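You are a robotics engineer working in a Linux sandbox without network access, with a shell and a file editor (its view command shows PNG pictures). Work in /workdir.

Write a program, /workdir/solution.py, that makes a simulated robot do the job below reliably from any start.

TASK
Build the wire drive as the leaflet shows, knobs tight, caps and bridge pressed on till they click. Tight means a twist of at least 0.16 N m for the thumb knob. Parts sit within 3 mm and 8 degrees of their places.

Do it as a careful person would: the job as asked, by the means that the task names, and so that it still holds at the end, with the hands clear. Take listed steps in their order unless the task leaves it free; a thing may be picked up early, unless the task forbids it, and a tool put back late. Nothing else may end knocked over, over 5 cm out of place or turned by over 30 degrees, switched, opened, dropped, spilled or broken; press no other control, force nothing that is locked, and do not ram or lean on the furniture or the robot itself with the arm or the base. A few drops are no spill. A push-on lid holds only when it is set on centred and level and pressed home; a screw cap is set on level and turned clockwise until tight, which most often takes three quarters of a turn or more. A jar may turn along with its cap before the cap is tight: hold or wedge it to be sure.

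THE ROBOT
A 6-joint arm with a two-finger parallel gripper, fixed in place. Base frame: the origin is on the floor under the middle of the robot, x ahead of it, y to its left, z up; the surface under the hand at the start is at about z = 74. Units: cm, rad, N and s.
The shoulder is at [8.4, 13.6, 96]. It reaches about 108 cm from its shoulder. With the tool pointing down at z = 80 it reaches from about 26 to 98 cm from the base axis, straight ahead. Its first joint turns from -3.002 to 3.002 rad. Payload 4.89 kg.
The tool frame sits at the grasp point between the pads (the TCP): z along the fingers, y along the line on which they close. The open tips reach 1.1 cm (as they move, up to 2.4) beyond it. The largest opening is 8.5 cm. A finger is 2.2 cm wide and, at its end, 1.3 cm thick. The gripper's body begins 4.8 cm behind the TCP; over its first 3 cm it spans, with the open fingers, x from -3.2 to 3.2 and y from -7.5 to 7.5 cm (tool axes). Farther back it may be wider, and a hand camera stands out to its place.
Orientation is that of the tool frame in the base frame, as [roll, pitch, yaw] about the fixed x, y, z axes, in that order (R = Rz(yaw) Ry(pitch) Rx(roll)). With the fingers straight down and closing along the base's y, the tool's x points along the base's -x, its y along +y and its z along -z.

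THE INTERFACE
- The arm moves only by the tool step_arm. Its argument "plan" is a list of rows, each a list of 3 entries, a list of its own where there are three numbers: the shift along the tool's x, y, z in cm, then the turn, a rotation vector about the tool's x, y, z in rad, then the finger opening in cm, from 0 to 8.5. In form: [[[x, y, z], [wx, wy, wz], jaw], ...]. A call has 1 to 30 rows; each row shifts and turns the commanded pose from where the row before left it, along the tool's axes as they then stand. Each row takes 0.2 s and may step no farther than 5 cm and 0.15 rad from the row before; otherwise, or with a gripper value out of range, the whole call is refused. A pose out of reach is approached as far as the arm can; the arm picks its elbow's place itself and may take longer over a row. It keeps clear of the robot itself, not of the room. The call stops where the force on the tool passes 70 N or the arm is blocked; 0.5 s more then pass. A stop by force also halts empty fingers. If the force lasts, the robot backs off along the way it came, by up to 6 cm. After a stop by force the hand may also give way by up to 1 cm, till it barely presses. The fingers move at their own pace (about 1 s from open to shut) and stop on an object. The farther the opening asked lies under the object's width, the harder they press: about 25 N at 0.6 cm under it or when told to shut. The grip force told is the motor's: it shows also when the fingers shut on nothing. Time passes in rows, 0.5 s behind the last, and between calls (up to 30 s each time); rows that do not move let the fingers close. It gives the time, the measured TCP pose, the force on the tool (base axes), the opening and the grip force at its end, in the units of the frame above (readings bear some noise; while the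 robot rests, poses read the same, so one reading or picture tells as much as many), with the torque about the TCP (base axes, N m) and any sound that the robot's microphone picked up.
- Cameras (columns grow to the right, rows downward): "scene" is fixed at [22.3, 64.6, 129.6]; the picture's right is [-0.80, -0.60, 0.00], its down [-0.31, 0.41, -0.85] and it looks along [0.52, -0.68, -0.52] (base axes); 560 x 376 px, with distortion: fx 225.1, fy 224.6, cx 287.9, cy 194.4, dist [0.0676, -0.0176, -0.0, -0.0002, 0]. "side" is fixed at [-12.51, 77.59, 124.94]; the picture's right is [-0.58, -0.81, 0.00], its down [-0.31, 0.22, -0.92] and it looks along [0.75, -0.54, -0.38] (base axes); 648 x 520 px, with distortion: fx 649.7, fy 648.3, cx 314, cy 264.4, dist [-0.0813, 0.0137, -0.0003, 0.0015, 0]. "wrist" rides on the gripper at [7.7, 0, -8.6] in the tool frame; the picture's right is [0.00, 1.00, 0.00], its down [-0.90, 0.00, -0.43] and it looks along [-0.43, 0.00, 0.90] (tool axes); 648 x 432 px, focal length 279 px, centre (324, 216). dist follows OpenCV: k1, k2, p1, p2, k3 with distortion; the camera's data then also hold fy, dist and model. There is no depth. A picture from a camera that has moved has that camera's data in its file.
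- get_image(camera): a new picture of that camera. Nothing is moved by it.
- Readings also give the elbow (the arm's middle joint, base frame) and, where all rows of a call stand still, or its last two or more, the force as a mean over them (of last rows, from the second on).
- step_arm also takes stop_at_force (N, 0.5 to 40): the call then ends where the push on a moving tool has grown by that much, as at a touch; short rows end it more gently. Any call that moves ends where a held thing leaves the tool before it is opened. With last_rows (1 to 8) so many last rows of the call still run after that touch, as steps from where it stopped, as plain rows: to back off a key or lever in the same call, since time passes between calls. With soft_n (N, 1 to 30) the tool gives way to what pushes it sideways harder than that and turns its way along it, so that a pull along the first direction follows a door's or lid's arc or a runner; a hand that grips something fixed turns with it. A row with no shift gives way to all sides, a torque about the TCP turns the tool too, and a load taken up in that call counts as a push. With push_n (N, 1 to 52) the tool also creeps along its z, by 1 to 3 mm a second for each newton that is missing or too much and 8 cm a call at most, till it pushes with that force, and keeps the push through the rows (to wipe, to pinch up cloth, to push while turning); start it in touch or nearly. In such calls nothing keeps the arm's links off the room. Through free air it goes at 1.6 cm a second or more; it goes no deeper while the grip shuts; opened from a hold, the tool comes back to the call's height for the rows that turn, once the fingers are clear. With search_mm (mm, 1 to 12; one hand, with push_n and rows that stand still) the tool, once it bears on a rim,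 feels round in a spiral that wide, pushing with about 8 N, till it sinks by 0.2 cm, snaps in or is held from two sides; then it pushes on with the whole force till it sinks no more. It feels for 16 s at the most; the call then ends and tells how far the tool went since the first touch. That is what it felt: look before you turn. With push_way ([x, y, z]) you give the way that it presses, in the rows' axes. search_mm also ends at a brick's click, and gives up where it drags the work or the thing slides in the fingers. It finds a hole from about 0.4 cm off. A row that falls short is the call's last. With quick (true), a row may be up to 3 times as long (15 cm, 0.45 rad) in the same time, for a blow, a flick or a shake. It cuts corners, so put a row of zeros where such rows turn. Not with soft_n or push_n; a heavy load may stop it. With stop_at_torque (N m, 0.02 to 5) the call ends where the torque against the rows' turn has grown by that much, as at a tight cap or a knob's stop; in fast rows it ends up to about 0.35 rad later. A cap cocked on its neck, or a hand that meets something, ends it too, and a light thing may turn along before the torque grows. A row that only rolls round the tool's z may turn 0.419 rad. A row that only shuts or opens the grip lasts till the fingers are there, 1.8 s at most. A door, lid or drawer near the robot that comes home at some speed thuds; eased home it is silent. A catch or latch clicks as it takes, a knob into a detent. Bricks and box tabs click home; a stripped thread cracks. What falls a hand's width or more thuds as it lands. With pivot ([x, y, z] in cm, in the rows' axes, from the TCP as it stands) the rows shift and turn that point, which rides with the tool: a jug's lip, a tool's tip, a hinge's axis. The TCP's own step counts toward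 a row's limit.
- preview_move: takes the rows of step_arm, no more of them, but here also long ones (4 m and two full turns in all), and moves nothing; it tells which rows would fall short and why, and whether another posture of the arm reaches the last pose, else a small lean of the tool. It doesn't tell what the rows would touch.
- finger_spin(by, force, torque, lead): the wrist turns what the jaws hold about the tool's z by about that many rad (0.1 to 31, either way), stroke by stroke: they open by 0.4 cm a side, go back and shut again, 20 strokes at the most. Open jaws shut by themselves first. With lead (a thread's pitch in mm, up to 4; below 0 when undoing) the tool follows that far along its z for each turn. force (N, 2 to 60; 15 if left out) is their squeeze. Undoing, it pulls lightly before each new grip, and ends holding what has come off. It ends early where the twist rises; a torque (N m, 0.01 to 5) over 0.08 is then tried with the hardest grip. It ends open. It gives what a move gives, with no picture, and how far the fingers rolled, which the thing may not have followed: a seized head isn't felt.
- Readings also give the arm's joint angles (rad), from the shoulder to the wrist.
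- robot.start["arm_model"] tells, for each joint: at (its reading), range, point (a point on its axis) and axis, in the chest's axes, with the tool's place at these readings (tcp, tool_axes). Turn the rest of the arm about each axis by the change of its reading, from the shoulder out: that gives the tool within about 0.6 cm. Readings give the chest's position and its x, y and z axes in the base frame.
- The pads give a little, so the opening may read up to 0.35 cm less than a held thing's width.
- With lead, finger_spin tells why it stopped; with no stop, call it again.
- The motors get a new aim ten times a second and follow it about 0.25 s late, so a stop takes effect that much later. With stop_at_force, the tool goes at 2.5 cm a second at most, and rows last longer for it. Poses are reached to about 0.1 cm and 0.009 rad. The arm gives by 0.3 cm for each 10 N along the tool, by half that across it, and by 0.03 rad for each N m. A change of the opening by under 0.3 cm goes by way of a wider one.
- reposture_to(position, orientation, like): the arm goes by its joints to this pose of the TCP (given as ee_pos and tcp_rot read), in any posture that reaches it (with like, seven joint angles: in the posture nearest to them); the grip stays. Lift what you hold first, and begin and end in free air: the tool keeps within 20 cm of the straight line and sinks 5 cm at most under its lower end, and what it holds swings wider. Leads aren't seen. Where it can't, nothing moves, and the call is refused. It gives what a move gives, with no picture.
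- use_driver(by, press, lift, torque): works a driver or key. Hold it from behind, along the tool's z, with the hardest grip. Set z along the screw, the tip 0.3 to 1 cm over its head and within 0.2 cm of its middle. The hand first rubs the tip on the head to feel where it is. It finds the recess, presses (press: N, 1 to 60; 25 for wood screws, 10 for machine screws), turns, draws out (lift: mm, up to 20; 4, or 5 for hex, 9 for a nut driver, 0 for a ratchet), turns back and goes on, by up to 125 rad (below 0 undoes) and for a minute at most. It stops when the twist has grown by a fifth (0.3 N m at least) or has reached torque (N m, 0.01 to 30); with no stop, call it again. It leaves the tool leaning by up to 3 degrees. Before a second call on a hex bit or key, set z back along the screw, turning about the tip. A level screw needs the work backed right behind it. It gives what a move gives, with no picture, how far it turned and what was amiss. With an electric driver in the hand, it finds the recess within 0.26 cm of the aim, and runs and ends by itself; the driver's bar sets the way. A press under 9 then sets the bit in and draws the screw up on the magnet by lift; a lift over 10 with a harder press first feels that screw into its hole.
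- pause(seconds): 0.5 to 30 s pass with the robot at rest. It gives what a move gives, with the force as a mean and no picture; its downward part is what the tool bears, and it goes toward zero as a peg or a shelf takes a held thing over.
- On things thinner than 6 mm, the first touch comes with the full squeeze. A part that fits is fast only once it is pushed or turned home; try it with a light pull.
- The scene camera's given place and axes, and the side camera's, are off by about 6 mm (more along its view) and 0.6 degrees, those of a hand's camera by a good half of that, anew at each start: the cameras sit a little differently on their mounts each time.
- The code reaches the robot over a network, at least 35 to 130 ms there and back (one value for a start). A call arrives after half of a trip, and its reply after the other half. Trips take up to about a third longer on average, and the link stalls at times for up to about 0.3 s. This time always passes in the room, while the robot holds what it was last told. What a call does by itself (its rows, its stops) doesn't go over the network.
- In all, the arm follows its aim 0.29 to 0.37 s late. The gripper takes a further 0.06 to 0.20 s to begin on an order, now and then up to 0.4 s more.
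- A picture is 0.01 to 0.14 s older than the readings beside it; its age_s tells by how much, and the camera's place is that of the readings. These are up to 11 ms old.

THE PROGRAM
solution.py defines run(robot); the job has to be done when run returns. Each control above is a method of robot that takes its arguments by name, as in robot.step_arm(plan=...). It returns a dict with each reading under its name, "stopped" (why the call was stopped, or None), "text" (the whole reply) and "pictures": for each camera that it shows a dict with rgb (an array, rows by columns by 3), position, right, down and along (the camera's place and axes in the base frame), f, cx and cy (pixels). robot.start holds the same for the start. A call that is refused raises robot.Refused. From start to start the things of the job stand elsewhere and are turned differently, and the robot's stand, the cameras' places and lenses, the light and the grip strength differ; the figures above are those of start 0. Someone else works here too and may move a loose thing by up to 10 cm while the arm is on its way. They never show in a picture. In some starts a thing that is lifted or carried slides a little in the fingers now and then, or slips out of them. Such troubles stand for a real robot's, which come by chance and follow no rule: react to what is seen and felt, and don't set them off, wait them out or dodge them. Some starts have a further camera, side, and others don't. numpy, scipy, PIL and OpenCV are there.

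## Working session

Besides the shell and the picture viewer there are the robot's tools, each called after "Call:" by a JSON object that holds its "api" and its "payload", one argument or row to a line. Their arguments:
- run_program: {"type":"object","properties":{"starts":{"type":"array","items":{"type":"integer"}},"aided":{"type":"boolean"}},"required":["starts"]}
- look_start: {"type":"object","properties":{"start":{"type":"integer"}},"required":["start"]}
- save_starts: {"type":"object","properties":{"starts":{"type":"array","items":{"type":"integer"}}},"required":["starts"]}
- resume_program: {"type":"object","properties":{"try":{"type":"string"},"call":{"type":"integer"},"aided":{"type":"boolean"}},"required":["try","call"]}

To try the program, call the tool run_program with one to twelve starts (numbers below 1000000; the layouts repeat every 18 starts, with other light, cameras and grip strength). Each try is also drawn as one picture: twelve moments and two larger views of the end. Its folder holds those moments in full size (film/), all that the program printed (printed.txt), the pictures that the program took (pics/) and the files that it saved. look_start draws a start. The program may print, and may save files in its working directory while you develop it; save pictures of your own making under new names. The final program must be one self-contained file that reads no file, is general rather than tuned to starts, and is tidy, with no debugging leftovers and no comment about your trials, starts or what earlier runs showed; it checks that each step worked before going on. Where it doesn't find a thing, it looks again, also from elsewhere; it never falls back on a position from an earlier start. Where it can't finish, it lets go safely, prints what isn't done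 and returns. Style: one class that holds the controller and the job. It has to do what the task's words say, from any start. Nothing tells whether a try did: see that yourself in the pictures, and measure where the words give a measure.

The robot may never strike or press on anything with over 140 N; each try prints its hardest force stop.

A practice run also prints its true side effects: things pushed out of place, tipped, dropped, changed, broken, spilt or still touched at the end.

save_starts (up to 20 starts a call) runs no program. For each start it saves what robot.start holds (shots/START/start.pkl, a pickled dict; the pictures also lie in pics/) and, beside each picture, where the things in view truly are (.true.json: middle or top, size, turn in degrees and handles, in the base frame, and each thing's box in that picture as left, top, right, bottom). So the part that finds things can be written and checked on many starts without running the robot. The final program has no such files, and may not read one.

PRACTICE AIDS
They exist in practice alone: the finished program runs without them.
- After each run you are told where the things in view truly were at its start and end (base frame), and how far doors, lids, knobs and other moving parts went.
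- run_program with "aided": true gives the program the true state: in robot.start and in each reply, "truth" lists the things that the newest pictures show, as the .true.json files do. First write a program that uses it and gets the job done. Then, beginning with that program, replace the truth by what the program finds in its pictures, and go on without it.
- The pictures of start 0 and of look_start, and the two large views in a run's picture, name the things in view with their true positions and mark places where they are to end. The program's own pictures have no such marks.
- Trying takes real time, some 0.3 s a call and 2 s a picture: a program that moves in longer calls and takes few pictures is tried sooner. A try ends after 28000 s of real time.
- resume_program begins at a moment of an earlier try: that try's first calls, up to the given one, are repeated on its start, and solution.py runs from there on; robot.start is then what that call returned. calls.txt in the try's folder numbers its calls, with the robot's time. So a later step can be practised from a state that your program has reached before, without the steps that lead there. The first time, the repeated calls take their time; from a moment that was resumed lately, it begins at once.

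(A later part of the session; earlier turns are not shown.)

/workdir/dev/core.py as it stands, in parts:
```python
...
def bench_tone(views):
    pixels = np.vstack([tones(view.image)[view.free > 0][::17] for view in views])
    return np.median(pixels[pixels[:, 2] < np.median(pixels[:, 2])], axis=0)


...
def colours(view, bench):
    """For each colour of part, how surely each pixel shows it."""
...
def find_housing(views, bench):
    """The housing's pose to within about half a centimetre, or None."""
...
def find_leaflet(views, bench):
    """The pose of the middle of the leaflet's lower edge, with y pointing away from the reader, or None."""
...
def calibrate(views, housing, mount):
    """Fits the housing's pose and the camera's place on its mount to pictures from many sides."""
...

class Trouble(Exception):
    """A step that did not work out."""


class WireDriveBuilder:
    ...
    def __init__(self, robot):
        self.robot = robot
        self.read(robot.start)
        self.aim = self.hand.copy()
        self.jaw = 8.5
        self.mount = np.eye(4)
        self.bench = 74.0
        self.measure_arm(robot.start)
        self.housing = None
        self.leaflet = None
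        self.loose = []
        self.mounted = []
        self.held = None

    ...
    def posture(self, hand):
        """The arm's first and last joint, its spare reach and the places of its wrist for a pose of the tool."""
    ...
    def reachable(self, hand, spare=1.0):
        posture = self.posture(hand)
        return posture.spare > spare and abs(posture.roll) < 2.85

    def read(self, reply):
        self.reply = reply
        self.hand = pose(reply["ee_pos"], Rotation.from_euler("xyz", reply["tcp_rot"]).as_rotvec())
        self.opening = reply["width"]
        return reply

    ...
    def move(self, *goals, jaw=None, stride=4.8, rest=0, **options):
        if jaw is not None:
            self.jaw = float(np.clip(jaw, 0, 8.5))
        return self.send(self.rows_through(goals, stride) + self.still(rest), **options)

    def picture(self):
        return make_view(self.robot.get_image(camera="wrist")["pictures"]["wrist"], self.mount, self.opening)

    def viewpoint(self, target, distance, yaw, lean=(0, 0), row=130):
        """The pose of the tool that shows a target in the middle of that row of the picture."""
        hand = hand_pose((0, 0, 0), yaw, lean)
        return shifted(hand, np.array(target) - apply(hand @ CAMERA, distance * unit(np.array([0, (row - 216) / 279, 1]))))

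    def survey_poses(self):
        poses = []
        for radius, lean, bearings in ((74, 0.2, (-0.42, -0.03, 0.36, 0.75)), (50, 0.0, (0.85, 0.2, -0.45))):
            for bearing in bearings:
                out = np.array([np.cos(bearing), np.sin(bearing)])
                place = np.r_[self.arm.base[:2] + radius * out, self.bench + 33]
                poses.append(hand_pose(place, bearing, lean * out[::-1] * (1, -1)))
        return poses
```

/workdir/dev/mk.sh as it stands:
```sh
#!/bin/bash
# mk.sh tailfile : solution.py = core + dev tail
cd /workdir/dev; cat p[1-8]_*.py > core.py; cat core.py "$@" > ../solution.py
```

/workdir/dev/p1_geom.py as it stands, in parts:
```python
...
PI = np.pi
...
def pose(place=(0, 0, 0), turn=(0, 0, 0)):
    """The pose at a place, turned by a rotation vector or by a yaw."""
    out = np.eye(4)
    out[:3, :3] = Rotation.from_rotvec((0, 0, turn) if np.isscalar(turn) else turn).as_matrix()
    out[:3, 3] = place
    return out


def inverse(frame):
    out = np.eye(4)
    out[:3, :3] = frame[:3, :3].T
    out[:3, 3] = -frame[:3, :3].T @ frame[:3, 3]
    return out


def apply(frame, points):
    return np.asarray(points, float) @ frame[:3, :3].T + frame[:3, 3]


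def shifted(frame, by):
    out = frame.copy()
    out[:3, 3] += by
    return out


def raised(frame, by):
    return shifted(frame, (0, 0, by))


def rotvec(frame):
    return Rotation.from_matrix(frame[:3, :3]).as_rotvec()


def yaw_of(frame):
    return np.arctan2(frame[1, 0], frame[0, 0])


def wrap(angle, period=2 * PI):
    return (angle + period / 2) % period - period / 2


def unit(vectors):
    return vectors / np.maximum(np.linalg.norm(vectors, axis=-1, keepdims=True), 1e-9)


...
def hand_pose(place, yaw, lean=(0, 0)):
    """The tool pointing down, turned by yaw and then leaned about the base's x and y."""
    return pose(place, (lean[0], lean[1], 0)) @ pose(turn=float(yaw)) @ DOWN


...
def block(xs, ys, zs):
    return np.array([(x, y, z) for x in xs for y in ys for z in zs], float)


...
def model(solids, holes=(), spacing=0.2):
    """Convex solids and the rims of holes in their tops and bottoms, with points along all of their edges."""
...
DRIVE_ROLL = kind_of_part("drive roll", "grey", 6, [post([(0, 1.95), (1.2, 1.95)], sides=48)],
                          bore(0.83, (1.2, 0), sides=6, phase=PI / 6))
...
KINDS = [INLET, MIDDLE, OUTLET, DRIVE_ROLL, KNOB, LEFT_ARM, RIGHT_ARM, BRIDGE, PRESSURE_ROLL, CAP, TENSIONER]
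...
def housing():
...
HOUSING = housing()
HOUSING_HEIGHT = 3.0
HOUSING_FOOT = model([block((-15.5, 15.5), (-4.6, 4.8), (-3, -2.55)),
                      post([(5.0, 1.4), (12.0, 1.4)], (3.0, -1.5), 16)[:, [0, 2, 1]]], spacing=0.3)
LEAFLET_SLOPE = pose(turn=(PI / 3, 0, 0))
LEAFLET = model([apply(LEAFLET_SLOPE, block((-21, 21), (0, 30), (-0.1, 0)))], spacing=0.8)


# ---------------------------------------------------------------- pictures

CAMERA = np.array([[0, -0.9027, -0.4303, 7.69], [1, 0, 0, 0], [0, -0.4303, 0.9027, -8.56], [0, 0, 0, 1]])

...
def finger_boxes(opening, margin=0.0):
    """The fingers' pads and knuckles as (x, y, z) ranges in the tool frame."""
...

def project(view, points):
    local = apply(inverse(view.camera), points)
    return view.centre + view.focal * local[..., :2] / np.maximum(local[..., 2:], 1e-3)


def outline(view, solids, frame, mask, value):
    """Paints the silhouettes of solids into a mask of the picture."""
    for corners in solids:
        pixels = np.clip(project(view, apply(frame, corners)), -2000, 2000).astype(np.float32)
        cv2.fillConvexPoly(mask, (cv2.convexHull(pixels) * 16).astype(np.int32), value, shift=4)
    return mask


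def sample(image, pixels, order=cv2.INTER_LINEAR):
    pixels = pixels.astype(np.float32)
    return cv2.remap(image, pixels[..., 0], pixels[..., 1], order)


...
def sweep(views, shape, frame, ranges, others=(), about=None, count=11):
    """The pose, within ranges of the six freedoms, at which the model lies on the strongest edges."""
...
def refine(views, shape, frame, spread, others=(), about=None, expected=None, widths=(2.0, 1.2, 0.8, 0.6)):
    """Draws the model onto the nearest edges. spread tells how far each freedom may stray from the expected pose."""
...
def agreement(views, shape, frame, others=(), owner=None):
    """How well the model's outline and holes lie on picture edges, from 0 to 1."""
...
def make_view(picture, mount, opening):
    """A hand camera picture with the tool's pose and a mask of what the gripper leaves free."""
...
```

View /workdir/a.png

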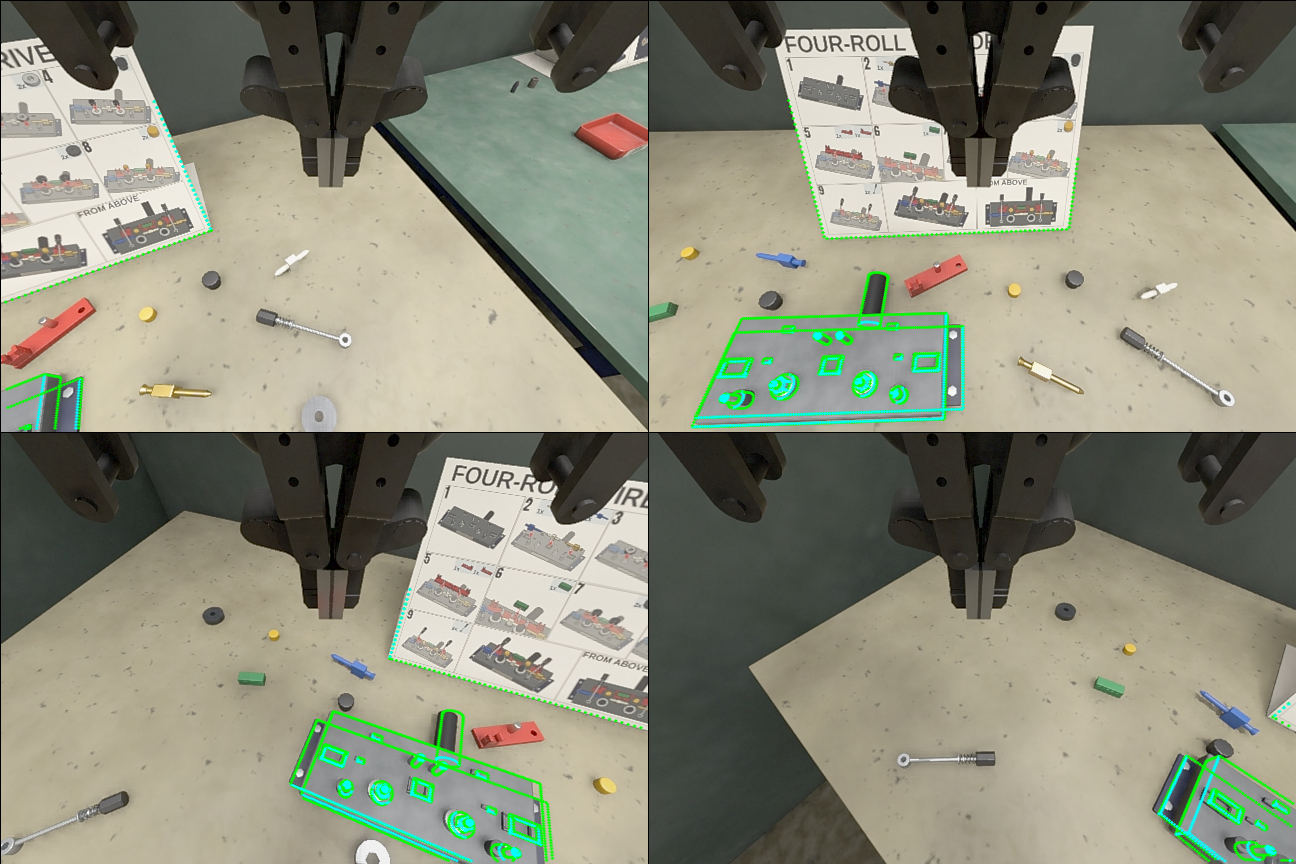

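```bash
cd /workdir/dev; python3 - <<'EOF'
s=open('p1_geom.py').read()
s=s.replace('''spacing=0.8)

''','''spacing=0.8)
LEAFLET_STAND = model([np.vstack([LEAFLET.corners, block((-21, 21), (22,), (0,))])], spacing=0.8)
LEAFLET_STAND.points = np.vstack([LEAFLET_STAND.points,
                                  apply(LEAFLET_SLOPE, block(np.arange(-20, 21), np.arange(1, 30), (0,)))])

''')
s=s.replace('''def project(view, points):''','''def hand_boxes(opening):
    """The whole gripper with its camera."""
    half = 5.6 + 0.22 * opening
    return finger_boxes(opening) + [((-3.2, 3.2), (-half, half), (-8, -4.8)), ((-4.5, 4.5), (-7.5, 7.5), (-20, -7.8)),
                                    ((0, 10.5), (-3, 3), (-13, -7))]


def gap_to(boxes, points):
    """The least distance from points to boxes; below zero inside."""
    boxes = np.array(boxes)
    beyond = np.maximum(boxes[:, :, 0] - points[:, None], points[:, None] - boxes[:, :, 1])
    return (np.linalg.norm(beyond.clip(0), axis=2) + beyond.max(2).clip(None, 0)).min(initial=9)


def project(view, points):''')
s=s.replace('''def outline(view, solids''','''def on_level(view, pixel, z):
    """The point at a height that a pixel shows."""
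    ray = view.camera[:3, :3] @ np.r_[(pixel - view.centre) / view.focal, 1]
    return view.camera[:3, 3] + ray * (z - view.camera[2, 3]) / min(ray[2], -0.01)


def outline(view, solids''')
open('p1_geom.py','w').write(s)
open('p2_find.py','a').write('''

def silhouette(view, shape, frame, grown=0):
    mask = outline(view, shape.solids, frame, np.zeros_like(view.free), 1)
    return cv2.dilate(mask, np.ones((2 * grown + 1,) * 2, np.uint8))


def rule_out(views, shape, frame):
    """Takes a known thing out of the search."""
    for view in views:
        view.open &= 1 - silhouette(view, shape, frame, 2)


def overlap(views, kind, frame):
    """How well a part's silhouette matches a patch of its colour, and what share of it is in sight."""
    hits, size, spill, sight = 0, 0, 0, 0
    for view in views:
        corners = project(view, apply(frame, kind.corners))
        if (np.abs(corners - view.centre) > 2 * view.centre).any():
            continue
        inside, own = silhouette(view, kind, frame), view.colours[kind.colour]
        border = silhouette(view, kind, frame, round(0.7 * view.focal / distance_to(view, frame[:3, 3]))) - inside
        whole = inside.sum() / max(0.01, (np.abs(corners - view.centre) < view.centre).all(1).mean())
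        inside, border = inside * view.open > 0, border * view.open > 0
        hits += (0.7 * own[inside] + 0.3 * view.colours["any"][inside]).sum()
        size += inside.sum()
        spill += own[border].sum()
        sight = max(sight, inside.sum() / max(whole, 1))
    return hits / max(size + spill, 1), sight


def distance_to(view, point):
    return np.linalg.norm(point - view.camera[:3, 3])


def patches(views, bench):
    """Coloured patches of a part's size that no known thing explains, grey and distant ones last."""
    found = []
    for view in views:
        for colour in {kind.colour for kind in KINDS}:
            mask = ((view.colours[colour] > 0.5) & (view.open > 0)).astype(np.uint8)
            _, labels, stats, middles = cv2.connectedComponentsWithStats(mask)
            for label in 1 + np.flatnonzero(stats[1:, 4] > 25):
                spot = on_level(view, middles[label], bench + 0.8)
                depth, distance = apply(inverse(view.camera), spot)[2], distance_to(view, spot)
                area = stats[label, 4] * (depth / view.focal) ** 2 * depth / distance
                if 0.9 < area < 70 and distance < 70:
                    found.append(Record(colour=colour, spot=np.r_[spot[:2], bench], area=area, view=view,
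                                        pixels=np.nonzero(labels == label), distance=distance))
    return sorted(found, key=lambda patch: (patch.colour == "grey", patch.distance))


def overhead(view, spot, half, grid):
    """A camera in the same place that looks straight down, with a spot of the bench in its middle."""
    flat = Record(camera=pose(view.camera[:3, 3], (PI, 0, 0)), focal=(view.camera[2, 3] - spot[2]) / grid, centre=0)
    flat.centre = half - project(flat, spot)
    return flat


def guesses(views, kind, rest, spot, grid=0.16):
    """The poses near a spot in which a part lying a certain way covers most of its colour, with their merits."""
    half, reach = int((kind.radius + 2) / grid), int(kind.radius / grid) + 4
    steps = np.arange(-half - reach, half + reach + 1) * grid
    ground = spot + np.stack(np.meshgrid(steps, -steps, [0]), -1)[:, :, 0]
    evidence = [sample((view.colours[kind.colour] + view.colours["any"] - 1) * view.open, project(view, ground))
                for view in views]
    flats = [overhead(view, spot, half, grid) for view in views]
    level = abs(rest[2, 2]) > 0.99
    period = 2 * PI / kind.symmetry if level else 2 * PI
    found = []
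    for yaw in np.arange(0, period, min(0.3, 0.6 / kind.radius) if kind.symmetry <= 2 or not level else 7):
        frame = pose(spot, float(yaw)) @ rest
        merit = sum(cv2.matchTemplate(seen.astype(np.float32), outline(
            flat, kind.solids, frame, np.zeros((2 * half + 1,) * 2, np.float32), 1), cv2.TM_CCORR)
                    for flat, seen in zip(flats, evidence))
        _, best, _, (column, row) = cv2.minMaxLoc(merit)
        found.append((best, yaw, shifted(frame, ((column - reach) * grid, (reach - row) * grid, 0))))
    found.sort(key=lambda guess: -guess[0])
    turned = [guess for guess in found if abs(wrap(guess[1] - found[0][1], period)) > 1.2]
    return [(merit, kind, frame) for merit, _, frame in found[:1] + turned[:1]]


def settle(views, kind, frame, others, play=0.3):
    """Fits a part that lies on the bench to the edges near its supposed pose."""
    turns = kind.symmetry <= 2 or abs(frame[2, 2]) < 0.99
    frame = sweep(views, kind, frame, (play, play, 0, 0, 0, turns * play / kind.radius), others, count=9)
    frame = refine(views, kind, frame, (1, 1, 0, 0, 0, 0.1 * turns), others)
    if kind is DRIVE_ROLL and not turns:
        hole = 1 if frame[2, 2] > 0 else 2
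        frame = max((frame @ pose(turn=turn) for turn in np.linspace(-PI / 6, PI / 6, 10, endpoint=False)),
                    key=lambda turned: agreement(views, kind, turned, others, hole))
        frame = refine(views, kind, frame, (1, 1, 0, 0, 0, 0.1), others)
    return frame


def showing(views, point, count=3):
    """The nearest pictures that have a point in view."""
    views = [view for view in views if sample(view.free, project(view, point)[None, None], cv2.INTER_NEAREST)[0, 0]]
    return sorted(views, key=lambda view: distance_to(view, point))[:count]


def identify(views, patch, kinds, others, toppled):
    """The part that best explains a patch, or None."""
    views = showing(views, patch.spot + (0, 0, 0.8)) or [patch.view]
    found = [guess for kind in kinds if kind.colour == patch.colour
             for rest in kind.rests[:None if toppled else 1] for guess in guesses(views, kind, rest, patch.spot)]
    found.sort(key=lambda guess: -guess[0])
    best = None
    for merit, kind, frame in found[:8]:
        if merit > 0 and merit > 0.55 * found[0][0]:
            frame = settle(views, kind, frame, others)
            match, sight = overlap(views, kind, frame)
            mark = match + agreement(views, kind, frame, others) + 0.05 * (frame[2, 2] > 0.99)
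            if match > 0.45 and sight > 0.4 and (best is None or mark > best.mark):
                best = Record(kind=kind, frame=frame, mark=mark, distance=distance_to(views[0], patch.spot))
    return best if best and best.mark > 1.0 else None


def find_parts(views, bench, kinds, others, toppled=False):
    """The parts that the pictures show where they are still open to the search."""
    parts, tried = [], []
    for patch in patches(views, bench):
        if patch.view.open[patch.pixels].mean() < 0.5 or any(
                patch.colour == other.colour and np.linalg.norm(patch.spot - other.spot) < 1 for other in tried):
            continue
        tried.append(patch)
        part = identify(views, patch, kinds, others, toppled)
        if part:
            parts.append(part)
            rule_out(views, part.kind, part.frame)
    return parts
''')
EOF
cat > p4_look.py <<'EOF'

    # ------------------------------------------------------------ keeping clear

    def fixtures(self):
        """The shapes and poses of the housing, the leaflet and the parts that are mounted."""
        things = [(HOUSING, self.housing), (HOUSING_FOOT, self.housing), (LEAFLET_STAND, self.leaflet)]
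        return [thing for thing in things if thing[1] is not None] + [(seat.kind, seat.frame) for seat in self.mounted]

    def obstacles(self, without=None):
        things = self.fixtures() + [(part.kind, part.frame) for part in self.loose if part is not without]
        return np.vstack([apply(frame, shape.points) for shape, frame in things])

    def clearance(self, hand, opening, points):
        """The least gap between points and the gripper or the wrist."""
        local = apply(inverse(hand), points)
        near = (np.abs(local[:, :2]) < 13).all(1) & (local[:, 2] < 5)
        high = points[points[:, 2] > self.bench + 10]
        wrist = np.linalg.norm(high[:, None] - self.posture(hand).joints, axis=2).min(initial=16) - 7
        return min(wrist, gap_to(hand_boxes(opening), local[near]))

    def over(self, hand):
        """A pose at travelling height, above another as nearly as the arm can."""
        hand = raised(hand, max(0, self.bench + CRUISE - hand[2, 3]))
        inward = unit((self.arm.base - hand[:3, 3]) * (1, 1, 0))
        return next((shifted(hand, inward * by) for by in np.arange(0, 15, 0.5)
                     if self.posture(shifted(hand, inward * by)).spare > 0.3), hand)

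    def path_gap(self, way):
        """The least gap between the leaflet and the hand, with what it holds, along a way."""
        points, gaps = apply(self.leaflet, LEAFLET_STAND.points), []
        for start, end in zip(map(self.coordinates, way), map(self.coordinates, way[1:])):
            count = 2 + int(np.linalg.norm((end - start) * (1, 1, 1, 10, 20, 20)) / 3)
            for point in np.linspace(start, end, count):
                hand = hand_pose(point[:3], point[3], point[4:])
                gaps.append(self.clearance(hand, self.jaw, points))
                if self.held:
                    corners = apply(self.held.frame, self.held.kind.corners)
                    gaps.append(gap_to([np.c_[corners.min(0), corners.max(0)]], apply(inverse(hand), points)))
        return min(gaps)

    def travel(self, goal, jaw=None):
        """Goes up, across and down to a pose, passing in front of the leaflet."""
        if jaw is not None:
            self.jaw = jaw
        start, end = self.over(self.aim), self.over(goal)
        way = [start, end]
        if self.leaflet is not None:
            enough = min(3, self.path_gap([start, start]) - 0.3, self.path_gap([end, end]) - 0.3)
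            for lane in np.arange(max(start[0, 3], end[0, 3]), 45, -4):
                if self.path_gap(way) >= enough:
                    break
                way = [start, *(shifted(hand, (min(0, lane - hand[0, 3]), 0, 0)) for hand in (start, end)), end]
        return self.move(*way, goal, rest=1)

    # ------------------------------------------------------------ looking

    def survey(self):
        """Finds the housing and the leaflet, calibrates the camera on the housing and lists the parts."""
        views = []
        self.move(raised(self.aim, max(0, self.bench + 33 - self.aim[2, 3])), jaw=0)
        for turn in (0.0, 0.2, -0.2):
            for hand in self.survey_poses(turn):
                self.move(hand, rest=1)
                views.append(self.picture())
            self.tone = bench_tone(views)
            for view in views:
                view.colours = colours(view, self.tone)
            self.housing, self.leaflet = find_housing(views, self.bench), find_leaflet(views, self.bench)
            if self.housing is not None and self.leaflet is not None:
                break
        if self.housing is None:
            raise Trouble("the housing was not found")
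        close = self.measure_housing()
        self.study([make_view(view.picture, self.mount, view.opening) for view in views + close])

    def measure_housing(self):
        views, ahead = [], yaw_of(self.housing) + PI / 2
        for x, distance, yaw, lean in ((0, 32, 0, (0, 0)), (-6, 19, -1.4, (0, 0)), (0, 26, -2.4, (0, 0)),
                                       (4, 22, -0.7, (0, -0.3)), (-5, 21, 0, (0.35, 0)), (5, 21, 0.4, (-0.35, 0)),
                                       (6, 19, 1.6, (0, 0)), (0, 24, 2.6, (0, 0))):
            hand = self.viewpoint(apply(self.housing, (x, 0, 0)), distance, ahead + yaw, lean, row=150)
            if self.reachable(hand) and self.clearance(hand, 0, self.obstacles()) > 2.5:
                self.travel(hand)
                views.append(self.picture())
        self.housing, self.mount = calibrate(views, self.housing, self.mount)
        if agreement(views, HOUSING, self.housing) < 0.35:
            raise Trouble("the housing could not be measured")
        self.bench = self.housing[2, 3] - HOUSING_HEIGHT
        return views

    def study(self, views):
        for view in views:
            view.colours, view.open = colours(view, self.tone), view.free.copy()
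        for shape, frame in self.fixtures():
            rule_out(views, shape, frame)
        self.loose = find_parts(views, self.bench, KINDS, self.fixtures())
EOF
python3 - <<'EOF'
s=open('/workdir/dev/p3_motion.py').read()
s=s.replace('''class Trouble''','''CRUISE = 13.0


class Trouble''')
s=s.replace("def survey_poses(self):","def survey_poses(self, turn):").replace("            for bearing in bearings:\n","            for bearing in np.add(bearings, turn):\n")
s=s.replace("        self.housing = None\n","        self.tone = None\n        self.housing = None\n")
open('/workdir/dev/p3_motion.py','w').write(s)
EOF
cat p[1-8]_*.py > core.py; cat > t8.py <<'EOF'
from dbg import *
import core as G,time,truth
def true_frame(t,z=74):
    k=[k for k in G.KINDS if k.name==t['name']][0]; yaw=np.radians(t['yaw'])+(np.pi/2 if t['name']=='tensioner' else 0)
    c=(k.corners.min(0)+k.corners.max(0))/2
    return k,G.pose([*t['centre'][:2],z],float(yaw))@G.pose([-c[0],-c[1],0])
def compare(parts,i,verbose=False):
    T=[true_frame(t) for t in truth.things(i)]; out=[]; worst=0
    for p in parts:
        c=G.apply(p.frame,p.kind.middle)
        j=min(range(len(T)),key=lambda j:np.linalg.norm(G.apply(T[j][1],T[j][0].middle)-c)) if T else None
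        k,F=T[j] if T else (None,np.eye(4)); d=np.linalg.norm((G.apply(F,k.middle)-c)[:2]) if T else 99
        if d>3: out.append(f'EXTRA {p.kind.name} {c[:2].round(0)} m{p.mark:.2f}'); continue
        T.pop(j); a=np.degrees(G.wrap(G.yaw_of(p.frame)-G.yaw_of(F),2*np.pi/k.symmetry))
        if k is not p.kind or d>0.3 or abs(a)>6 and k.symmetry<=2 or verbose: out.append(f'{k.name}{"" if k is p.kind else "->"+p.kind.name} d{d:.2f} a{a:.0f} m{p.mark:.2f} r{p.distance:.0f}')
    return out+[f'MISS {k.name} {F[:2,3].round(0)}' for k,F in T]
if __name__=='__main__':
    S=[G.make_view(p,np.eye(4),o) for p,o in pickle.load(open('/workdir/runs/006_start12/survey.pkl','rb'))]
    b=G.bench_tone(S)
    for v in S: v.colours=G.colours(v,b); v.open=v.free.copy()
    H=G.pose([76.928,14.535,77],-1.5758);Lf=G.pose([97.217,1.331,74.],-1.5545)
    fx=[(G.HOUSING,H),(G.HOUSING_FOOT,H),(G.LEAFLET_STAND,Lf)]
    for s,f in fx: G.rule_out(S,s,f)
    t=time.time();P=G.find_parts(S,74,G.KINDS,fx);print(time.time()-t)
    print('\n'.join(compare(P,12,True)))
EOF
python3 t8.py
```

```text
29.064637422561646
outlet guide d0.34 a0 m1.11 r42
yellow cap d0.36 a2 m1.09 r44
right red arm d0.34 a0 m1.44 r45
left red arm d0.31 a-2 m1.41 r46
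inlet guide d0.23 a-0 m1.18 r48
green bridge d0.14 a2 m1.34 r48
yellow cap d0.35 a2 m1.21 r52
EXTRA inlet guide [ 91. -60.] m1.01
pressure roll d0.58 a1 m1.41 r40
drive roll d0.42 a7 m1.31 r40
tensioner d0.14 a0 m1.17 r41
tensioner d0.43 a0 m1.37 r41
thumb knob d0.18 a-1 m1.17 r44
middle guide d0.26 a-1 m1.07 r45
drive roll d0.31 a21 m1.34 r46
thumb knob d0.43 a-0 m1.20 r46
pressure roll d0.57 a-5 m1.42 r58
```

```bash
cd /workdir/dev; cat > tail_x3.py <<'EOF'

import pickle
np.set_printoptions(suppress=True, linewidth=200, precision=3)
class X(WireDriveBuilder):
    def study(self,views):
        pickle.dump(dict(views=[(v.picture,v.opening) for v in views],housing=self.housing,leaflet=self.leaflet,mount=self.mount,bench=self.bench),open('survey.pkl','wb'))
def run(robot):
    b=X(robot); b.survey()
    print(b.housing[:3,3],round(yaw_of(b.housing),3),b.mount[:3,3],rotvec(b.mount))
EOF
./mk.sh tail_x3.py
```

```text
(no output)
```

Call:
{"api": "run_program", "payload": {
  "starts": [18,19,20,21,22,23,24,25,26],
  "aided": true
}}

```text
start 18: the program ran to its end; ended at 54 s after 31 calls; force stops 0; side effects: none; picture: runs/010_start18/film.png
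truly, at the start (base frame, cm): inlet guide middle [74.4, 53.7, 75.3], turned -41.0 degrees; middle guide middle [63.3, 2.7, 75.3], turned -35.0 degrees; outlet guide middle [74.5, 19.0, 75.3], turned 164.0 degrees; drive roll middle [44.7, 41.6, 74.6], turned -28.0 degrees; left red arm middle [73.4, 30.6, 75.7], turned 8.0 degrees; pressure roll middle [63.2, 52.4, 74.6], turned -133.0 degrees; tensioner middle [58.0, 45.1, 74.9], turned 90.0 degrees; drive roll middle [47.5, -12.1, 74.6], turned 169.0 degrees; right red arm middle [49.1, 25.4, 75.7], turned 57.0 degrees; pressure roll middle [76.8, -6.3, 74.6], turned 83.0 degrees; tensioner middle [70.7, -20.9, 74.9], turned 161.0 degrees; thumb knob middle [85.1, 47.3, 75.0], turned -97.0 degrees; yellow cap middle [60.6, 37.6, 74.6], turned -60.0 degrees; thumb knob middle [56.3, -7.5, 75.0], turned 23.0 degrees; yellow cap middle [58.6, -2.8, 74.6], turned -95.0 degrees; green bridge middle [78.2, 43.1, 74.8], turned -159.0 degrees
truly, at the end (base frame, cm): inlet guide middle [74.4, 53.7, 75.3], turned -41.0 degrees; middle guide middle [63.3, 2.7, 75.3], turned -35.0 degrees; outlet guide middle [74.5, 19.0, 75.3], turned 164.0 degrees; drive roll middle [44.7, 41.6, 74.6], turned -28.0 degrees; left red arm middle [73.4, 30.6, 75.7], turned 8.0 degrees; pressure roll middle [63.2, 52.4, 74.6], turned -133.0 degrees; tensioner middle [58.0, 45.1, 74.9], turned 90.0 degrees; drive roll middle [47.5, -12.1, 74.6], turned 169.0 degrees; right red arm middle [49.1, 25.4, 75.7], turned 57.0 degrees; pressure roll middle [76.8, -6.3, 74.6], turned 83.0 degrees; tensioner middle [70.7, -20.9, 74.9], turned 161.0 degrees; thumb knob middle [85.1, 47.3, 75.0], turned -97.0 degrees; yellow cap middle [60.6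, 37.6, 74.6], turned -60.0 degrees; thumb knob middle [56.3, -7.5, 75.0], turned 23.0 degrees; yellow cap middle [58.6, -2.8, 74.6], turned -95.0 degrees; green bridge middle [78.2, 43.1, 74.8], turned -159.0 degrees
[61.764 19.997 76.982] -1.57 [0.07  0.13  0.009] [-0.002 -0.005 -0.002]

start 19: the program ran to its end; ended at 57 s after 31 calls; force stops 0; side effects: none; picture: runs/010_start19/film.png
truly, at the start (base frame, cm): inlet guide middle [78.0, 18.2, 75.3], turned -89.0 degrees; middle guide middle [72.9, -12.5, 75.3], turned 163.0 degrees; outlet guide middle [51.7, -25.6, 75.3], turned -123.0 degrees; drive roll middle [62.1, 48.4, 74.6], turned 12.0 degrees; left red arm middle [73.9, 34.7, 75.7], turned 95.0 degrees; pressure roll middle [64.4, 31.3, 74.6], turned 110.0 degrees; tensioner middle [52.7, 33.7, 74.9], turned -68.0 degrees; drive roll middle [52.3, -6.5, 74.6], turned -56.0 degrees; right red arm middle [83.0, -20.4, 75.7], turned -87.0 degrees; pressure roll middle [63.3, -43.8, 74.6], turned -47.0 degrees; tensioner middle [58.2, -37.7, 74.9], turned -96.0 degrees; thumb knob middle [67.8, 55.7, 75.0], turned 135.0 degrees; thumb knob middle [49.9, 10.0, 75.0], turned -100.0 degrees; yellow cap middle [75.1, -17.3, 74.6], turned 119.0 degrees; green bridge middle [79.6, 40.2, 74.8], turned -113.0 degrees
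truly, at the end (base frame, cm): inlet guide middle [78.0, 18.2, 75.3], turned -89.0 degrees; middle guide middle [72.9, -12.5, 75.3], turned 163.0 degrees; outlet guide middle [51.7, -25.6, 75.3], turned -123.0 degrees; drive roll middle [62.1, 48.4, 74.6], turned 12.0 degrees; left red arm middle [73.9, 34.7, 75.7], turned 95.0 degrees; pressure roll middle [64.4, 31.3, 74.6], turned 110.0 degrees; tensioner middle [52.7, 33.7, 74.9], turned -68.0 degrees; drive roll middle [52.3, -6.5, 74.6], turned -56.0 degrees; right red arm middle [83.0, -20.4, 75.7], turned -87.0 degrees; pressure roll middle [63.3, -43.8, 74.6], turned -47.0 degrees; tensioner middle [58.2, -37.7, 74.9], turned -96.0 degrees; thumb knob middle [67.8, 55.7, 75.0], turned 135.0 degrees; yellow cap middle [74.0, 17.1, 74.6], turned 114.0 degrees; thumb knob middle [49.9, 10.0, 75.0], turned -100.0 degrees; yellow cap middle [75.1, -17.3, 74.6], turned 119.0 degrees; green bridge middle [79.6, 40.2, 74.8], turned -113.0 degrees
[66.885  9.98  76.83 ] -1.572 [-0.076 -0.258  0.051] [-0.     0.005 -0.   ]

start 20: the program ran to its end; ended at 55 s after 31 calls; force stops 0; side effects: none; picture: runs/010_start20/film.png
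truly, at the start (base frame, cm): inlet guide middle [49.9, 43.8, 75.3], turned 174.0 degrees; middle guide middle [72.0, -18.3, 75.3], turned 119.0 degrees; outlet guide middle [83.5, 19.9, 75.3], turned -104.0 degrees; drive roll middle [76.1, 64.9, 74.6], turned -108.0 degrees; left red arm middle [69.0, 43.9, 75.7], turned 140.0 degrees; pressure roll middle [76.4, 33.0, 74.6], turned -30.0 degrees; tensioner middle [92.0, 46.6, 74.9], turned -74.0 degrees; drive roll middle [59.4, 4.9, 74.6], turned -20.0 degrees; right red arm middle [78.0, -0.6, 75.7], turned -100.0 degrees; pressure roll middle [58.9, -5.4, 74.6], turned 11.0 degrees; tensioner middle [55.0, -15.8, 74.9], turned -43.0 degrees; thumb knob middle [83.5, 57.1, 75.0], turned 14.0 degrees; yellow cap middle [76.9, 47.4, 74.6], turned 158.0 degrees; thumb knob middle [77.4, 7.9, 75.0], turned 68.0 degrees; yellow cap middle [63.2, -31.5, 74.6], turned -116.0 degrees; green bridge middle [47.9, 52.8, 74.8], turned 95.0 degrees
truly, at the end (base frame, cm): inlet guide middle [49.9, 43.8, 75.3], turned 174.0 degrees; middle guide middle [72.0, -18.3, 75.3], turned 119.0 degrees; outlet guide middle [83.5, 19.9, 75.3], turned -104.0 degrees; drive roll middle [76.1, 64.9, 74.6], turned -108.0 degrees; left red arm middle [69.0, 43.9, 75.7], turned 140.0 degrees; pressure roll middle [76.4, 33.0, 74.6], turned -30.0 degrees; tensioner middle [92.0, 46.6, 74.9], turned -74.0 degrees; drive roll middle [59.4, 4.9, 74.6], turned -20.0 degrees; right red arm middle [78.0, -0.6, 75.7], turned -100.0 degrees; pressure roll middle [58.9, -5.4, 74.6], turned 11.0 degrees; tensioner middle [55.0, -15.8, 74.9], turned -43.0 degrees; thumb knob middle [83.5, 57.1, 75.0], turned 14.0 degrees; yellow cap middle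 [76.9, 47.4, 74.6], turned 158.0 degrees; thumb knob middle [77.4, 7.9, 75.0], turned 68.0 degrees; yellow cap middle [63.2, -31.5, 74.6], turned -116.0 degrees; green bridge middle [47.9, 52.8, 74.8], turned 95.0 degrees
[66.908 19.849 76.955] -1.574 [-0.053 -0.312  0.295] [-0.003  0.008  0.005]

start 21: the program ran to its end; ended at 56 s after 31 calls; force stops 0; side effects: none; picture: runs/010_start21/film.png
truly, at the start (base frame, cm): inlet guide middle [86.7, 52.0, 75.3], turned -95.0 degrees; middle guide middle [87.1, -38.1, 75.3], turned 143.0 degrees; outlet guide middle [70.3, -50.7, 75.3], turned -79.0 degrees; drive roll middle [67.2, 31.5, 74.6], turned 146.0 degrees; left red arm middle [80.4, 46.2, 75.7], turned 86.0 degrees; pressure roll middle [58.5, 20.2, 74.6], turned -178.0 degrees; tensioner middle [62.3, 49.2, 74.9], turned -107.0 degrees; drive roll middle [81.0, 12.8, 74.6], turned -121.0 degrees; right red arm middle [94.8, -31.2, 75.7], turned 12.0 degrees; pressure roll middle [75.9, -28.2, 74.6], turned 56.0 degrees; tensioner middle [67.6, -35.0, 74.9], turned 153.0 degrees; thumb knob middle [86.8, 4.7, 75.0], turned -136.0 degrees; yellow cap middle [89.4, 15.6, 74.6], turned 156.0 degrees; thumb knob middle [66.9, -13.5, 75.0], turned -55.0 degrees; yellow cap middle [83.0, -8.8, 74.6], turned 22.0 degrees; green bridge middle [98.3, 37.0, 74.8], turned -177.0 degrees
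truly, at the end (base frame, cm): inlet guide middle [86.7, 52.0, 75.3], turned -95.0 degrees; middle guide middle [87.1, -38.1, 75.3], turned 143.0 degrees; outlet guide middle [70.3, -50.7, 75.3], turned -79.0 degrees; drive roll middle [67.2, 31.5, 74.6], turned 146.0 degrees; left red arm middle [80.4, 46.2, 75.7], turned 86.0 degrees; pressure roll middle [58.5, 20.2, 74.6], turned -178.0 degrees; tensioner middle [62.3, 49.2, 74.9], turned -107.0 degrees; drive roll middle [81.0, 12.8, 74.6], turned -121.0 degrees; right red arm middle [94.8, -31.2, 75.7], turned 12.0 degrees; pressure roll middle [75.9, -28.2, 74.6], turned 56.0 degrees; tensioner middle [67.6, -35.0, 74.9], turned 153.0 degrees; thumb knob middle [86.8, 4.7, 75.0], turned -136.0 degrees; yellow cap middle [89.4, 15.6, 74.6], turned 156.0 degrees; thumb knob middle [66.9, -13.5, 75.0], turned -55.0 degrees; yellow cap middle [83.0, -8.8, 74.6], turned 22.0 degrees; green bridge middle [98.3, 37.0, 74.8], turned -177.0 degrees
[71.748  4.983 77.005] -1.571 [-0.035  0.022  0.045] [-0.005  0.001  0.   ]

start 22: the program ran to its end; ended at 52 s after 31 calls; force stops 0; side effects: none; picture: runs/010_start22/film.png
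truly, at the start (base frame, cm): inlet guide middle [41.5, 23.4, 75.3], turned 123.0 degrees; middle guide middle [69.8, 6.4, 75.3], turned 54.0 degrees; outlet guide middle [72.5, -32.8, 75.3], turned -5.0 degrees; drive roll middle [46.9, 40.2, 74.6], turned 169.0 degrees; left red arm middle [66.8, 17.6, 75.7], turned -110.0 degrees; pressure roll middle [62.2, 38.7, 74.6], turned 179.0 degrees; tensioner middle [43.2, 65.5, 74.9], turned 90.0 degrees; drive roll middle [56.1, -16.0, 74.6], turned -76.0 degrees; right red arm middle [79.3, -22.8, 75.7], turned -64.0 degrees; pressure roll middle [69.5, -9.5, 74.6], turned 80.0 degrees; tensioner middle [56.1, -30.3, 74.9], turned 169.0 degrees; thumb knob middle [49.9, 14.1, 75.0], turned -108.0 degrees; yellow cap middle [51.7, 37.6, 74.6], turned 95.0 degrees; thumb knob middle [61.8, -13.1, 75.0], turned 159.0 degrees; yellow cap middle [47.0, 3.4, 74.6], turned -166.0 degrees; green bridge middle [64.8, 30.8, 74.8], turned -75.0 degrees
truly, at the end (base frame, cm): inlet guide middle [41.5, 23.4, 75.3], turned 123.0 degrees; middle guide middle [69.8, 6.4, 75.3], turned 54.0 degrees; outlet guide middle [72.5, -32.8, 75.3], turned -5.0 degrees; drive roll middle [46.9, 40.2, 74.6], turned 169.0 degrees; left red arm middle [66.8, 17.6, 75.7], turned -110.0 degrees; pressure roll middle [62.2, 38.7, 74.6], turned 179.0 degrees; tensioner middle [43.2, 65.5, 74.9], turned 90.0 degrees; drive roll middle [56.1, -16.0, 74.6], turned -76.0 degrees; right red arm middle [79.3, -22.8, 75.7], turned -64.0 degrees; pressure roll middle [69.5, -9.5, 74.6], turned 80.0 degrees; tensioner middle [56.1, -30.3, 74.9], turned 169.0 degrees; thumb knob middle [49.9, 14.1, 75.0], turned -108.0 degrees; yellow cap middle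 [51.7, 37.6, 74.6], turned 95.0 degrees; thumb knob middle [61.8, -13.1, 75.0], turned 159.0 degrees; yellow cap middle [47.0, 3.4, 74.6], turned -166.0 degrees; green bridge middle [64.8, 30.8, 74.8], turned -75.0 degrees
[56.771 10.007 77.123] -1.572 [0.297 0.002 0.364] [ 0.007 -0.006  0.002]

start 23: the program ran to its end; ended at 53 s after 31 calls; force stops 0; side effects: none; picture: runs/010_start23/film.png
truly, at the start (base frame, cm): inlet guide middle [77.6, 49.5, 75.3], turned 178.0 degrees; middle guide middle [64.0, 7.4, 75.3], turned 52.0 degrees; outlet guide middle [70.2, 16.8, 75.3], turned 115.0 degrees; drive roll middle [63.1, 54.9, 74.6], turned 158.0 degrees; left red arm middle [68.1, 77.3, 75.7], turned 152.0 degrees; pressure roll middle [57.0, 77.2, 74.6], turned 108.0 degrees; tensioner middle [59.5, 66.2, 74.9], turned 44.0 degrees; drive roll middle [54.2, 32.0, 74.6], turned -79.0 degrees; right red arm middle [72.8, 5.5, 75.7], turned -36.0 degrees; pressure roll middle [49.7, 16.9, 74.6], turned -64.0 degrees; tensioner middle [52.2, 2.4, 74.9], turned -146.0 degrees; thumb knob middle [78.0, 67.4, 75.0], turned -73.0 degrees; yellow cap middle [68.7, 29.9, 74.6], turned 104.0 degrees; thumb knob middle [51.7, 24.5, 75.0], turned -163.0 degrees; yellow cap middle [49.4, -13.5, 74.6], turned -24.0 degrees; green bridge middle [73.0, 37.1, 74.8], turned 104.0 degrees
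truly, at the end (base frame, cm): inlet guide middle [77.6, 49.5, 75.3], turned 178.0 degrees; middle guide middle [64.0, 7.4, 75.3], turned 52.0 degrees; outlet guide middle [70.2, 16.8, 75.3], turned 115.0 degrees; drive roll middle [63.1, 54.9, 74.6], turned 158.0 degrees; left red arm middle [68.1, 77.3, 75.7], turned 152.0 degrees; pressure roll middle [57.0, 77.2, 74.6], turned 108.0 degrees; tensioner middle [59.5, 66.2, 74.9], turned 44.0 degrees; drive roll middle [54.2, 32.0, 74.6], turned -79.0 degrees; right red arm middle [72.8, 5.5, 75.7], turned -36.0 degrees; pressure roll middle [49.7, 16.9, 74.6], turned -64.0 degrees; tensioner middle [52.2, 2.4, 74.9], turned -146.0 degrees; thumb knob middle [78.0, 67.4, 75.0], turned -73.0 degrees; yellow cap middle [68.7, 29.9, 74.6], turned 104.0 degrees; thumb knob middle [51.7, 24.5, 75.0], turned -163.0 degrees; yellow cap middle [49.4, -13.5, 74.6], turned -24.0 degrees; green bridge middle [73.0, 37.1, 74.8], turned 104.0 degrees
[61.945 24.915 76.845] -1.566 [-0.015 -0.098 -0.285] [ 0.002  0.007 -0.005]

start 24: the program ran to its end; ended at 56 s after 31 calls; force stops 0; side effects: none; picture: runs/010_start24/film.png
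truly, at the start (base frame, cm): inlet guide middle [65.2, 27.6, 75.3], turned -122.0 degrees; middle guide middle [82.6, 7.9, 75.3], turned 151.0 degrees; outlet guide middle [69.3, -27.5, 75.3], turned 26.0 degrees; drive roll middle [73.8, 30.3, 74.6], turned -74.0 degrees; left red arm middle [54.5, 22.7, 75.7], turned -153.0 degrees; pressure roll middle [60.2, 46.3, 74.6], turned 97.0 degrees; tensioner middle [76.6, 39.8, 74.9], turned -106.0 degrees; drive roll middle [87.0, -23.7, 74.6], turned -126.0 degrees; right red arm middle [58.7, -3.5, 75.7], turned 91.0 degrees; pressure roll middle [66.7, -14.1, 74.6], turned 97.0 degrees; tensioner middle [50.4, -39.5, 74.9], turned 2.0 degrees; thumb knob middle [59.7, 52.2, 75.0], turned 156.0 degrees; yellow cap middle [72.6, 24.7, 74.6], turned 71.0 degrees; thumb knob middle [57.5, -31.2, 75.0], turned 96.0 degrees; yellow cap middle [73.8, -21.2, 74.6], turned -150.0 degrees; green bridge middle [53.3, 5.3, 74.8], turned 5.0 degrees
truly, at the end (base frame, cm): inlet guide middle [65.2, 27.6, 75.3], turned -122.0 degrees; middle guide middle [82.6, 7.9, 75.3], turned 151.0 degrees; outlet guide middle [69.3, -27.5, 75.3], turned 26.0 degrees; drive roll middle [73.8, 30.3, 74.6], turned -74.0 degrees; left red arm middle [54.5, 22.7, 75.7], turned -153.0 degrees; pressure roll middle [60.2, 46.3, 74.6], turned 97.0 degrees; tensioner middle [76.6, 39.8, 74.9], turned -106.0 degrees; drive roll middle [87.0, -23.7, 74.6], turned -126.0 degrees; right red arm middle [58.7, -3.5, 75.7], turned 91.0 degrees; pressure roll middle [66.7, -14.1, 74.6], turned 97.0 degrees; tensioner middle [50.4, -39.5, 74.9], turned 2.0 degrees; thumb knob middle [59.7, 52.2, 75.0], turned 156.0 degrees; yellow cap middle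 [72.6, 24.7, 74.6], turned 71.0 degrees; thumb knob middle [57.5, -31.2, 75.0], turned 96.0 degrees; yellow cap middle [73.8, -21.2, 74.6], turned -150.0 degrees; green bridge middle [53.3, 5.3, 74.8], turned 5.0 degrees
[66.555  5.072 77.076] -1.57 [-0.119  0.335 -0.004] [ 0.003 -0.    -0.002]

start 25: the program ran to its end; ended at 58 s after 31 calls; force stops 0; side effects: none; picture: runs/010_start25/film.png
truly, at the start (base frame, cm): inlet guide middle [68.1, 73.1, 75.3], turned 71.0 degrees; middle guide middle [76.1, 19.4, 75.3], turned 67.0 degrees; outlet guide middle [56.6, -5.2, 75.3], turned 156.0 degrees; drive roll middle [84.4, 50.5, 74.6], turned -176.0 degrees; left red arm middle [70.9, 56.9, 75.7], turned -77.0 degrees; pressure roll middle [74.0, 27.9, 74.6], turned -41.0 degrees; tensioner middle [61.3, 71.1, 74.9], turned 2.0 degrees; drive roll middle [44.1, -15.0, 74.6], turned 73.0 degrees; right red arm middle [79.2, -16.3, 75.7], turned 165.0 degrees; pressure roll middle [76.7, -1.3, 74.6], turned 31.0 degrees; tensioner middle [63.1, -27.8, 74.9], turned -17.0 degrees; thumb knob middle [69.3, 42.2, 75.0], turned 131.0 degrees; yellow cap middle [51.8, 54.0, 74.6], turned -41.0 degrees; thumb knob middle [70.1, 5.0, 75.0], turned -100.0 degrees; yellow cap middle [69.0, -7.1, 74.6], turned 53.0 degrees; green bridge middle [43.1, 61.7, 74.8], turned 131.0 degrees
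truly, at the end (base frame, cm): inlet guide middle [68.1, 73.1, 75.3], turned 71.0 degrees; middle guide middle [76.1, 19.4, 75.3], turned 67.0 degrees; outlet guide middle [56.6, -5.2, 75.3], turned 156.0 degrees; drive roll middle [84.4, 50.5, 74.6], turned -176.0 degrees; left red arm middle [70.9, 56.9, 75.7], turned -77.0 degrees; pressure roll middle [74.0, 27.9, 74.6], turned -41.0 degrees; tensioner middle [61.3, 71.1, 74.9], turned 2.0 degrees; drive roll middle [44.1, -15.0, 74.6], turned 73.0 degrees; right red arm middle [79.2, -16.3, 75.7], turned 165.0 degrees; pressure roll middle [76.7, -1.3, 74.6], turned 31.0 degrees; tensioner middle [63.1, -27.8, 74.9], turned -17.0 degrees; thumb knob middle [69.3, 42.2, 75.0], turned 131.0 degrees; yellow cap middle [51.8, 54.0, 74.6], turned -41.0 degrees; thumb knob middle [70.1, 5.0, 75.0], turned -100.0 degrees; yellow cap middle [69.0, -7.1, 74.6], turned 53.0 degrees; green bridge middle [43.1, 61.7, 74.8], turned 131.0 degrees
[61.715 14.973 76.925] -1.569 [-0.14  -0.245  0.047] [-0.002  0.005 -0.002]

start 26: the program ran to its end; ended at 52 s after 31 calls; force stops 0; side effects: none; picture: runs/010_start26/film.png
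truly, at the start (base frame, cm): inlet guide middle [71.6, 38.3, 75.3], turned 100.0 degrees; middle guide middle [70.6, -38.6, 75.3], turned 31.0 degrees; outlet guide middle [53.9, -19.2, 75.3], turned -67.0 degrees; drive roll middle [78.4, 15.5, 74.6], turned 141.0 degrees; left red arm middle [70.8, 47.4, 75.7], turned -162.0 degrees; pressure roll middle [49.3, 24.8, 74.6], turned 105.0 degrees; tensioner middle [80.0, 59.3, 74.9], turned 62.0 degrees; drive roll middle [60.9, -8.7, 74.6], turned 51.0 degrees; right red arm middle [76.8, -22.2, 75.7], turned -104.0 degrees; pressure roll middle [75.5, -8.2, 74.6], turned -150.0 degrees; tensioner middle [69.7, -22.6, 74.9], turned -164.0 degrees; thumb knob middle [50.8, 46.7, 75.0], turned -36.0 degrees; yellow cap middle [60.1, 21.9, 74.6], turned 171.0 degrees; thumb knob middle [90.8, -15.3, 75.0], turned 175.0 degrees; green bridge middle [54.5, 3.4, 74.8], turned -124.0 degrees
truly, at the end (base frame, cm): inlet guide middle [71.6, 38.3, 75.3], turned 100.0 degrees; middle guide middle [70.6, -38.6, 75.3], turned 31.0 degrees; outlet guide middle [53.9, -19.2, 75.3], turned -67.0 degrees; drive roll middle [78.4, 15.5, 74.6], turned 141.0 degrees; left red arm middle [70.8, 47.4, 75.7], turned -162.0 degrees; pressure roll middle [49.3, 24.8, 74.6], turned 105.0 degrees; tensioner middle [80.0, 59.3, 74.9], turned 62.0 degrees; drive roll middle [60.9, -8.7, 74.6], turned 51.0 degrees; right red arm middle [76.8, -22.2, 75.7], turned -104.0 degrees; pressure roll middle [75.5, -8.2, 74.6], turned -150.0 degrees; tensioner middle [69.7, -22.6, 74.9], turned -164.0 degrees; thumb knob middle [50.8, 46.7, 75.0], turned -36.0 degrees; yellow cap middle [60.1, 21.9, 74.6], turned 171.0 degrees; thumb knob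 middle [90.8, -15.3, 75.0], turned 175.0 degrees; green bridge middle [54.5, 3.4, 74.8], turned -124.0 degrees; leaflet middle [98.9, 10.6, 87.3], turned -92.0 degrees
[66.793  9.994 76.978] -1.571 [ 0.101 -0.173  0.468] [-0.004 -0.003 -0.004]
```

```bash
cd /workdir/dev; cat > t9.py <<'EOF'
from dbg import *
import core as G,time
def load(n,run='010'):
    D=pickle.load(open(f'/workdir/runs/{run}_start{n}/survey.pkl','rb'))
    return D,[G.make_view(p,D['mount'],o) for p,o in D['views']]
if __name__=='__main__':
  for n in range(18,27):
    D,V=load(n); H=D['housing']; C=V[7:]
    print(n,len(V),{k:v for k,v in V[0].picture.items() if k not in('rgb','position','right','down','along')},np.array([G.agreement([v],G.HOUSING,H) for v in C]).round(2))
    H2,m=G.calibrate(C,H,D['mount']); print('   ',H2[:3,3],round(G.yaw_of(H2),4),m[:3,3],G.rotvec(m),G.agreement(C,G.HOUSING,H2).round(2), D['leaflet'][:2,3],round(G.yaw_of(D['leaflet']),2))
EOF
python3 t9.py; python3 -c "
import pickle
for n in (0,1,2,5,6,18,36):
    s=pickle.load(open(f'/workdir/shots/{n}/start.pkl','rb')); print(n,s['chest position'],s['chest axes'][0],s['arm_model']['point'][0])"
```

```text
18 15 {'f': 278.7, 'cx': 324.0, 'cy': 216.0, 'age_s': 0.037} [0.86 0.84 0.87 0.85 0.84 0.84 0.82 0.88]
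    [61.766 19.995 76.982] -1.57 [0.07  0.138 0.015] [-0.001 -0.005 -0.002] 0.85 [82.162 11.851] -1.52
19 15 {'f': 278.7, 'cx': 324.0, 'cy': 216.0, 'age_s': 0.026} [0.84 0.55 0.58 0.72 0.82 0.8  0.57 0.51]
    [66.761 10.014 76.929] -1.571 [-0.003 -0.34  -0.04 ] [ 0.     0.004 -0.001] 0.82 [86.486 14.968] -1.53
20 15 {'f': 278.7, 'cx': 324.0, 'cy': 216.0, 'age_s': 0.035} [0.82 0.38 0.53 0.57 0.73 0.69 0.59 0.51]
    [66.794 19.944 76.946] -1.5722 [ 0.185 -0.443  0.43 ] [-0.002  0.003  0.005] 0.82 [90.14  15.759] -1.59
21 15 {'f': 278.7, 'cx': 324.0, 'cy': 216.0, 'age_s': 0.029} [0.87 0.79 0.86 0.84 0.84 0.87 0.81 0.85]
    [71.75   4.984 77.005] -1.5703 [-0.027  0.027  0.048] [-0.005  0.001  0.   ] 0.85 [93.741 -0.361] -1.56
22 15 {'f': 278.7, 'cx': 324.0, 'cy': 216.0, 'age_s': 0.096} [0.79 0.68 0.79 0.65 0.63 0.76 0.73 0.85]
    [56.766  9.98  76.962] -1.5715 [ 0.436 -0.067  0.638] [ 0.009 -0.011  0.001] 0.83 [77.324 14.356] -1.66
23 15 {'f': 278.7, 'cx': 324.0, 'cy': 216.0, 'age_s': 0.093} [0.76 0.44 0.47 0.51 0.75 0.74 0.51 0.39]
    [61.807 24.999 76.924] -1.5694 [ 0.124 -0.146 -0.439] [ 0.004  0.005 -0.001] 0.77 [82.649 25.331] -1.57
24 15 {'f': 278.7, 'cx': 324.0, 'cy': 216.0, 'age_s': 0.04} [0.71 0.2  0.29 0.46 0.72 0.68 0.33 0.28]
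    [66.768  5.006 76.883] -1.5695 [-0.316  0.47   0.201] [ 0.004  0.004 -0.003] 0.71 [90.158  2.433] -1.57
25 15 {'f': 278.7, 'cx': 324.0, 'cy': 216.0, 'age_s': 0.035} [0.85 0.81 0.87 0.85 0.82 0.85 0.81 0.87]
    [61.717 14.974 76.92 ] -1.5689 [-0.143 -0.25   0.05 ] [-0.002  0.005 -0.002] 0.84 [85.82  17.166] -1.72
26 15 {'f': 278.7, 'cx': 324.0, 'cy': 216.0, 'age_s': 0.109} [0.86 0.84 0.89 0.88 0.84 0.82 0.84 0.88]
    [66.796  9.995 76.971] -1.5701 [ 0.094 -0.186  0.491] [-0.004 -0.002 -0.005] 0.86 [90.149 11.457] -1.58
0 [0.01, 0.01, 95.98] [1.0, 0.0, 0.0] [6.0, 0.0, 0.0]
1 [0.0, 0.0, 96.0] [1.0, 0.0, 0.0] [6.0, 0.0, 0.0]
2 [-0.0, -0.01, 96.02] [1.0, 0.0, 0.0] [6.0, 0.0, 0.0]
5 [-0.01, 0.01, 96.0] [1.0, 0.0, 0.0] [6.0, 0.0, 0.0]
6 [-0.01, -0.01, 95.99] [1.0, 0.0, 0.0] [6.0, 0.0, 0.0]
18 [0.0, -0.02, 96.01] [1.0, 0.0, 0.0] [6.0, 0.0, 0.0]
36 [0.0, 0.03, 95.99] [1.0, 0.0, 0.0] [6.0, 0.0, 0.0]
```

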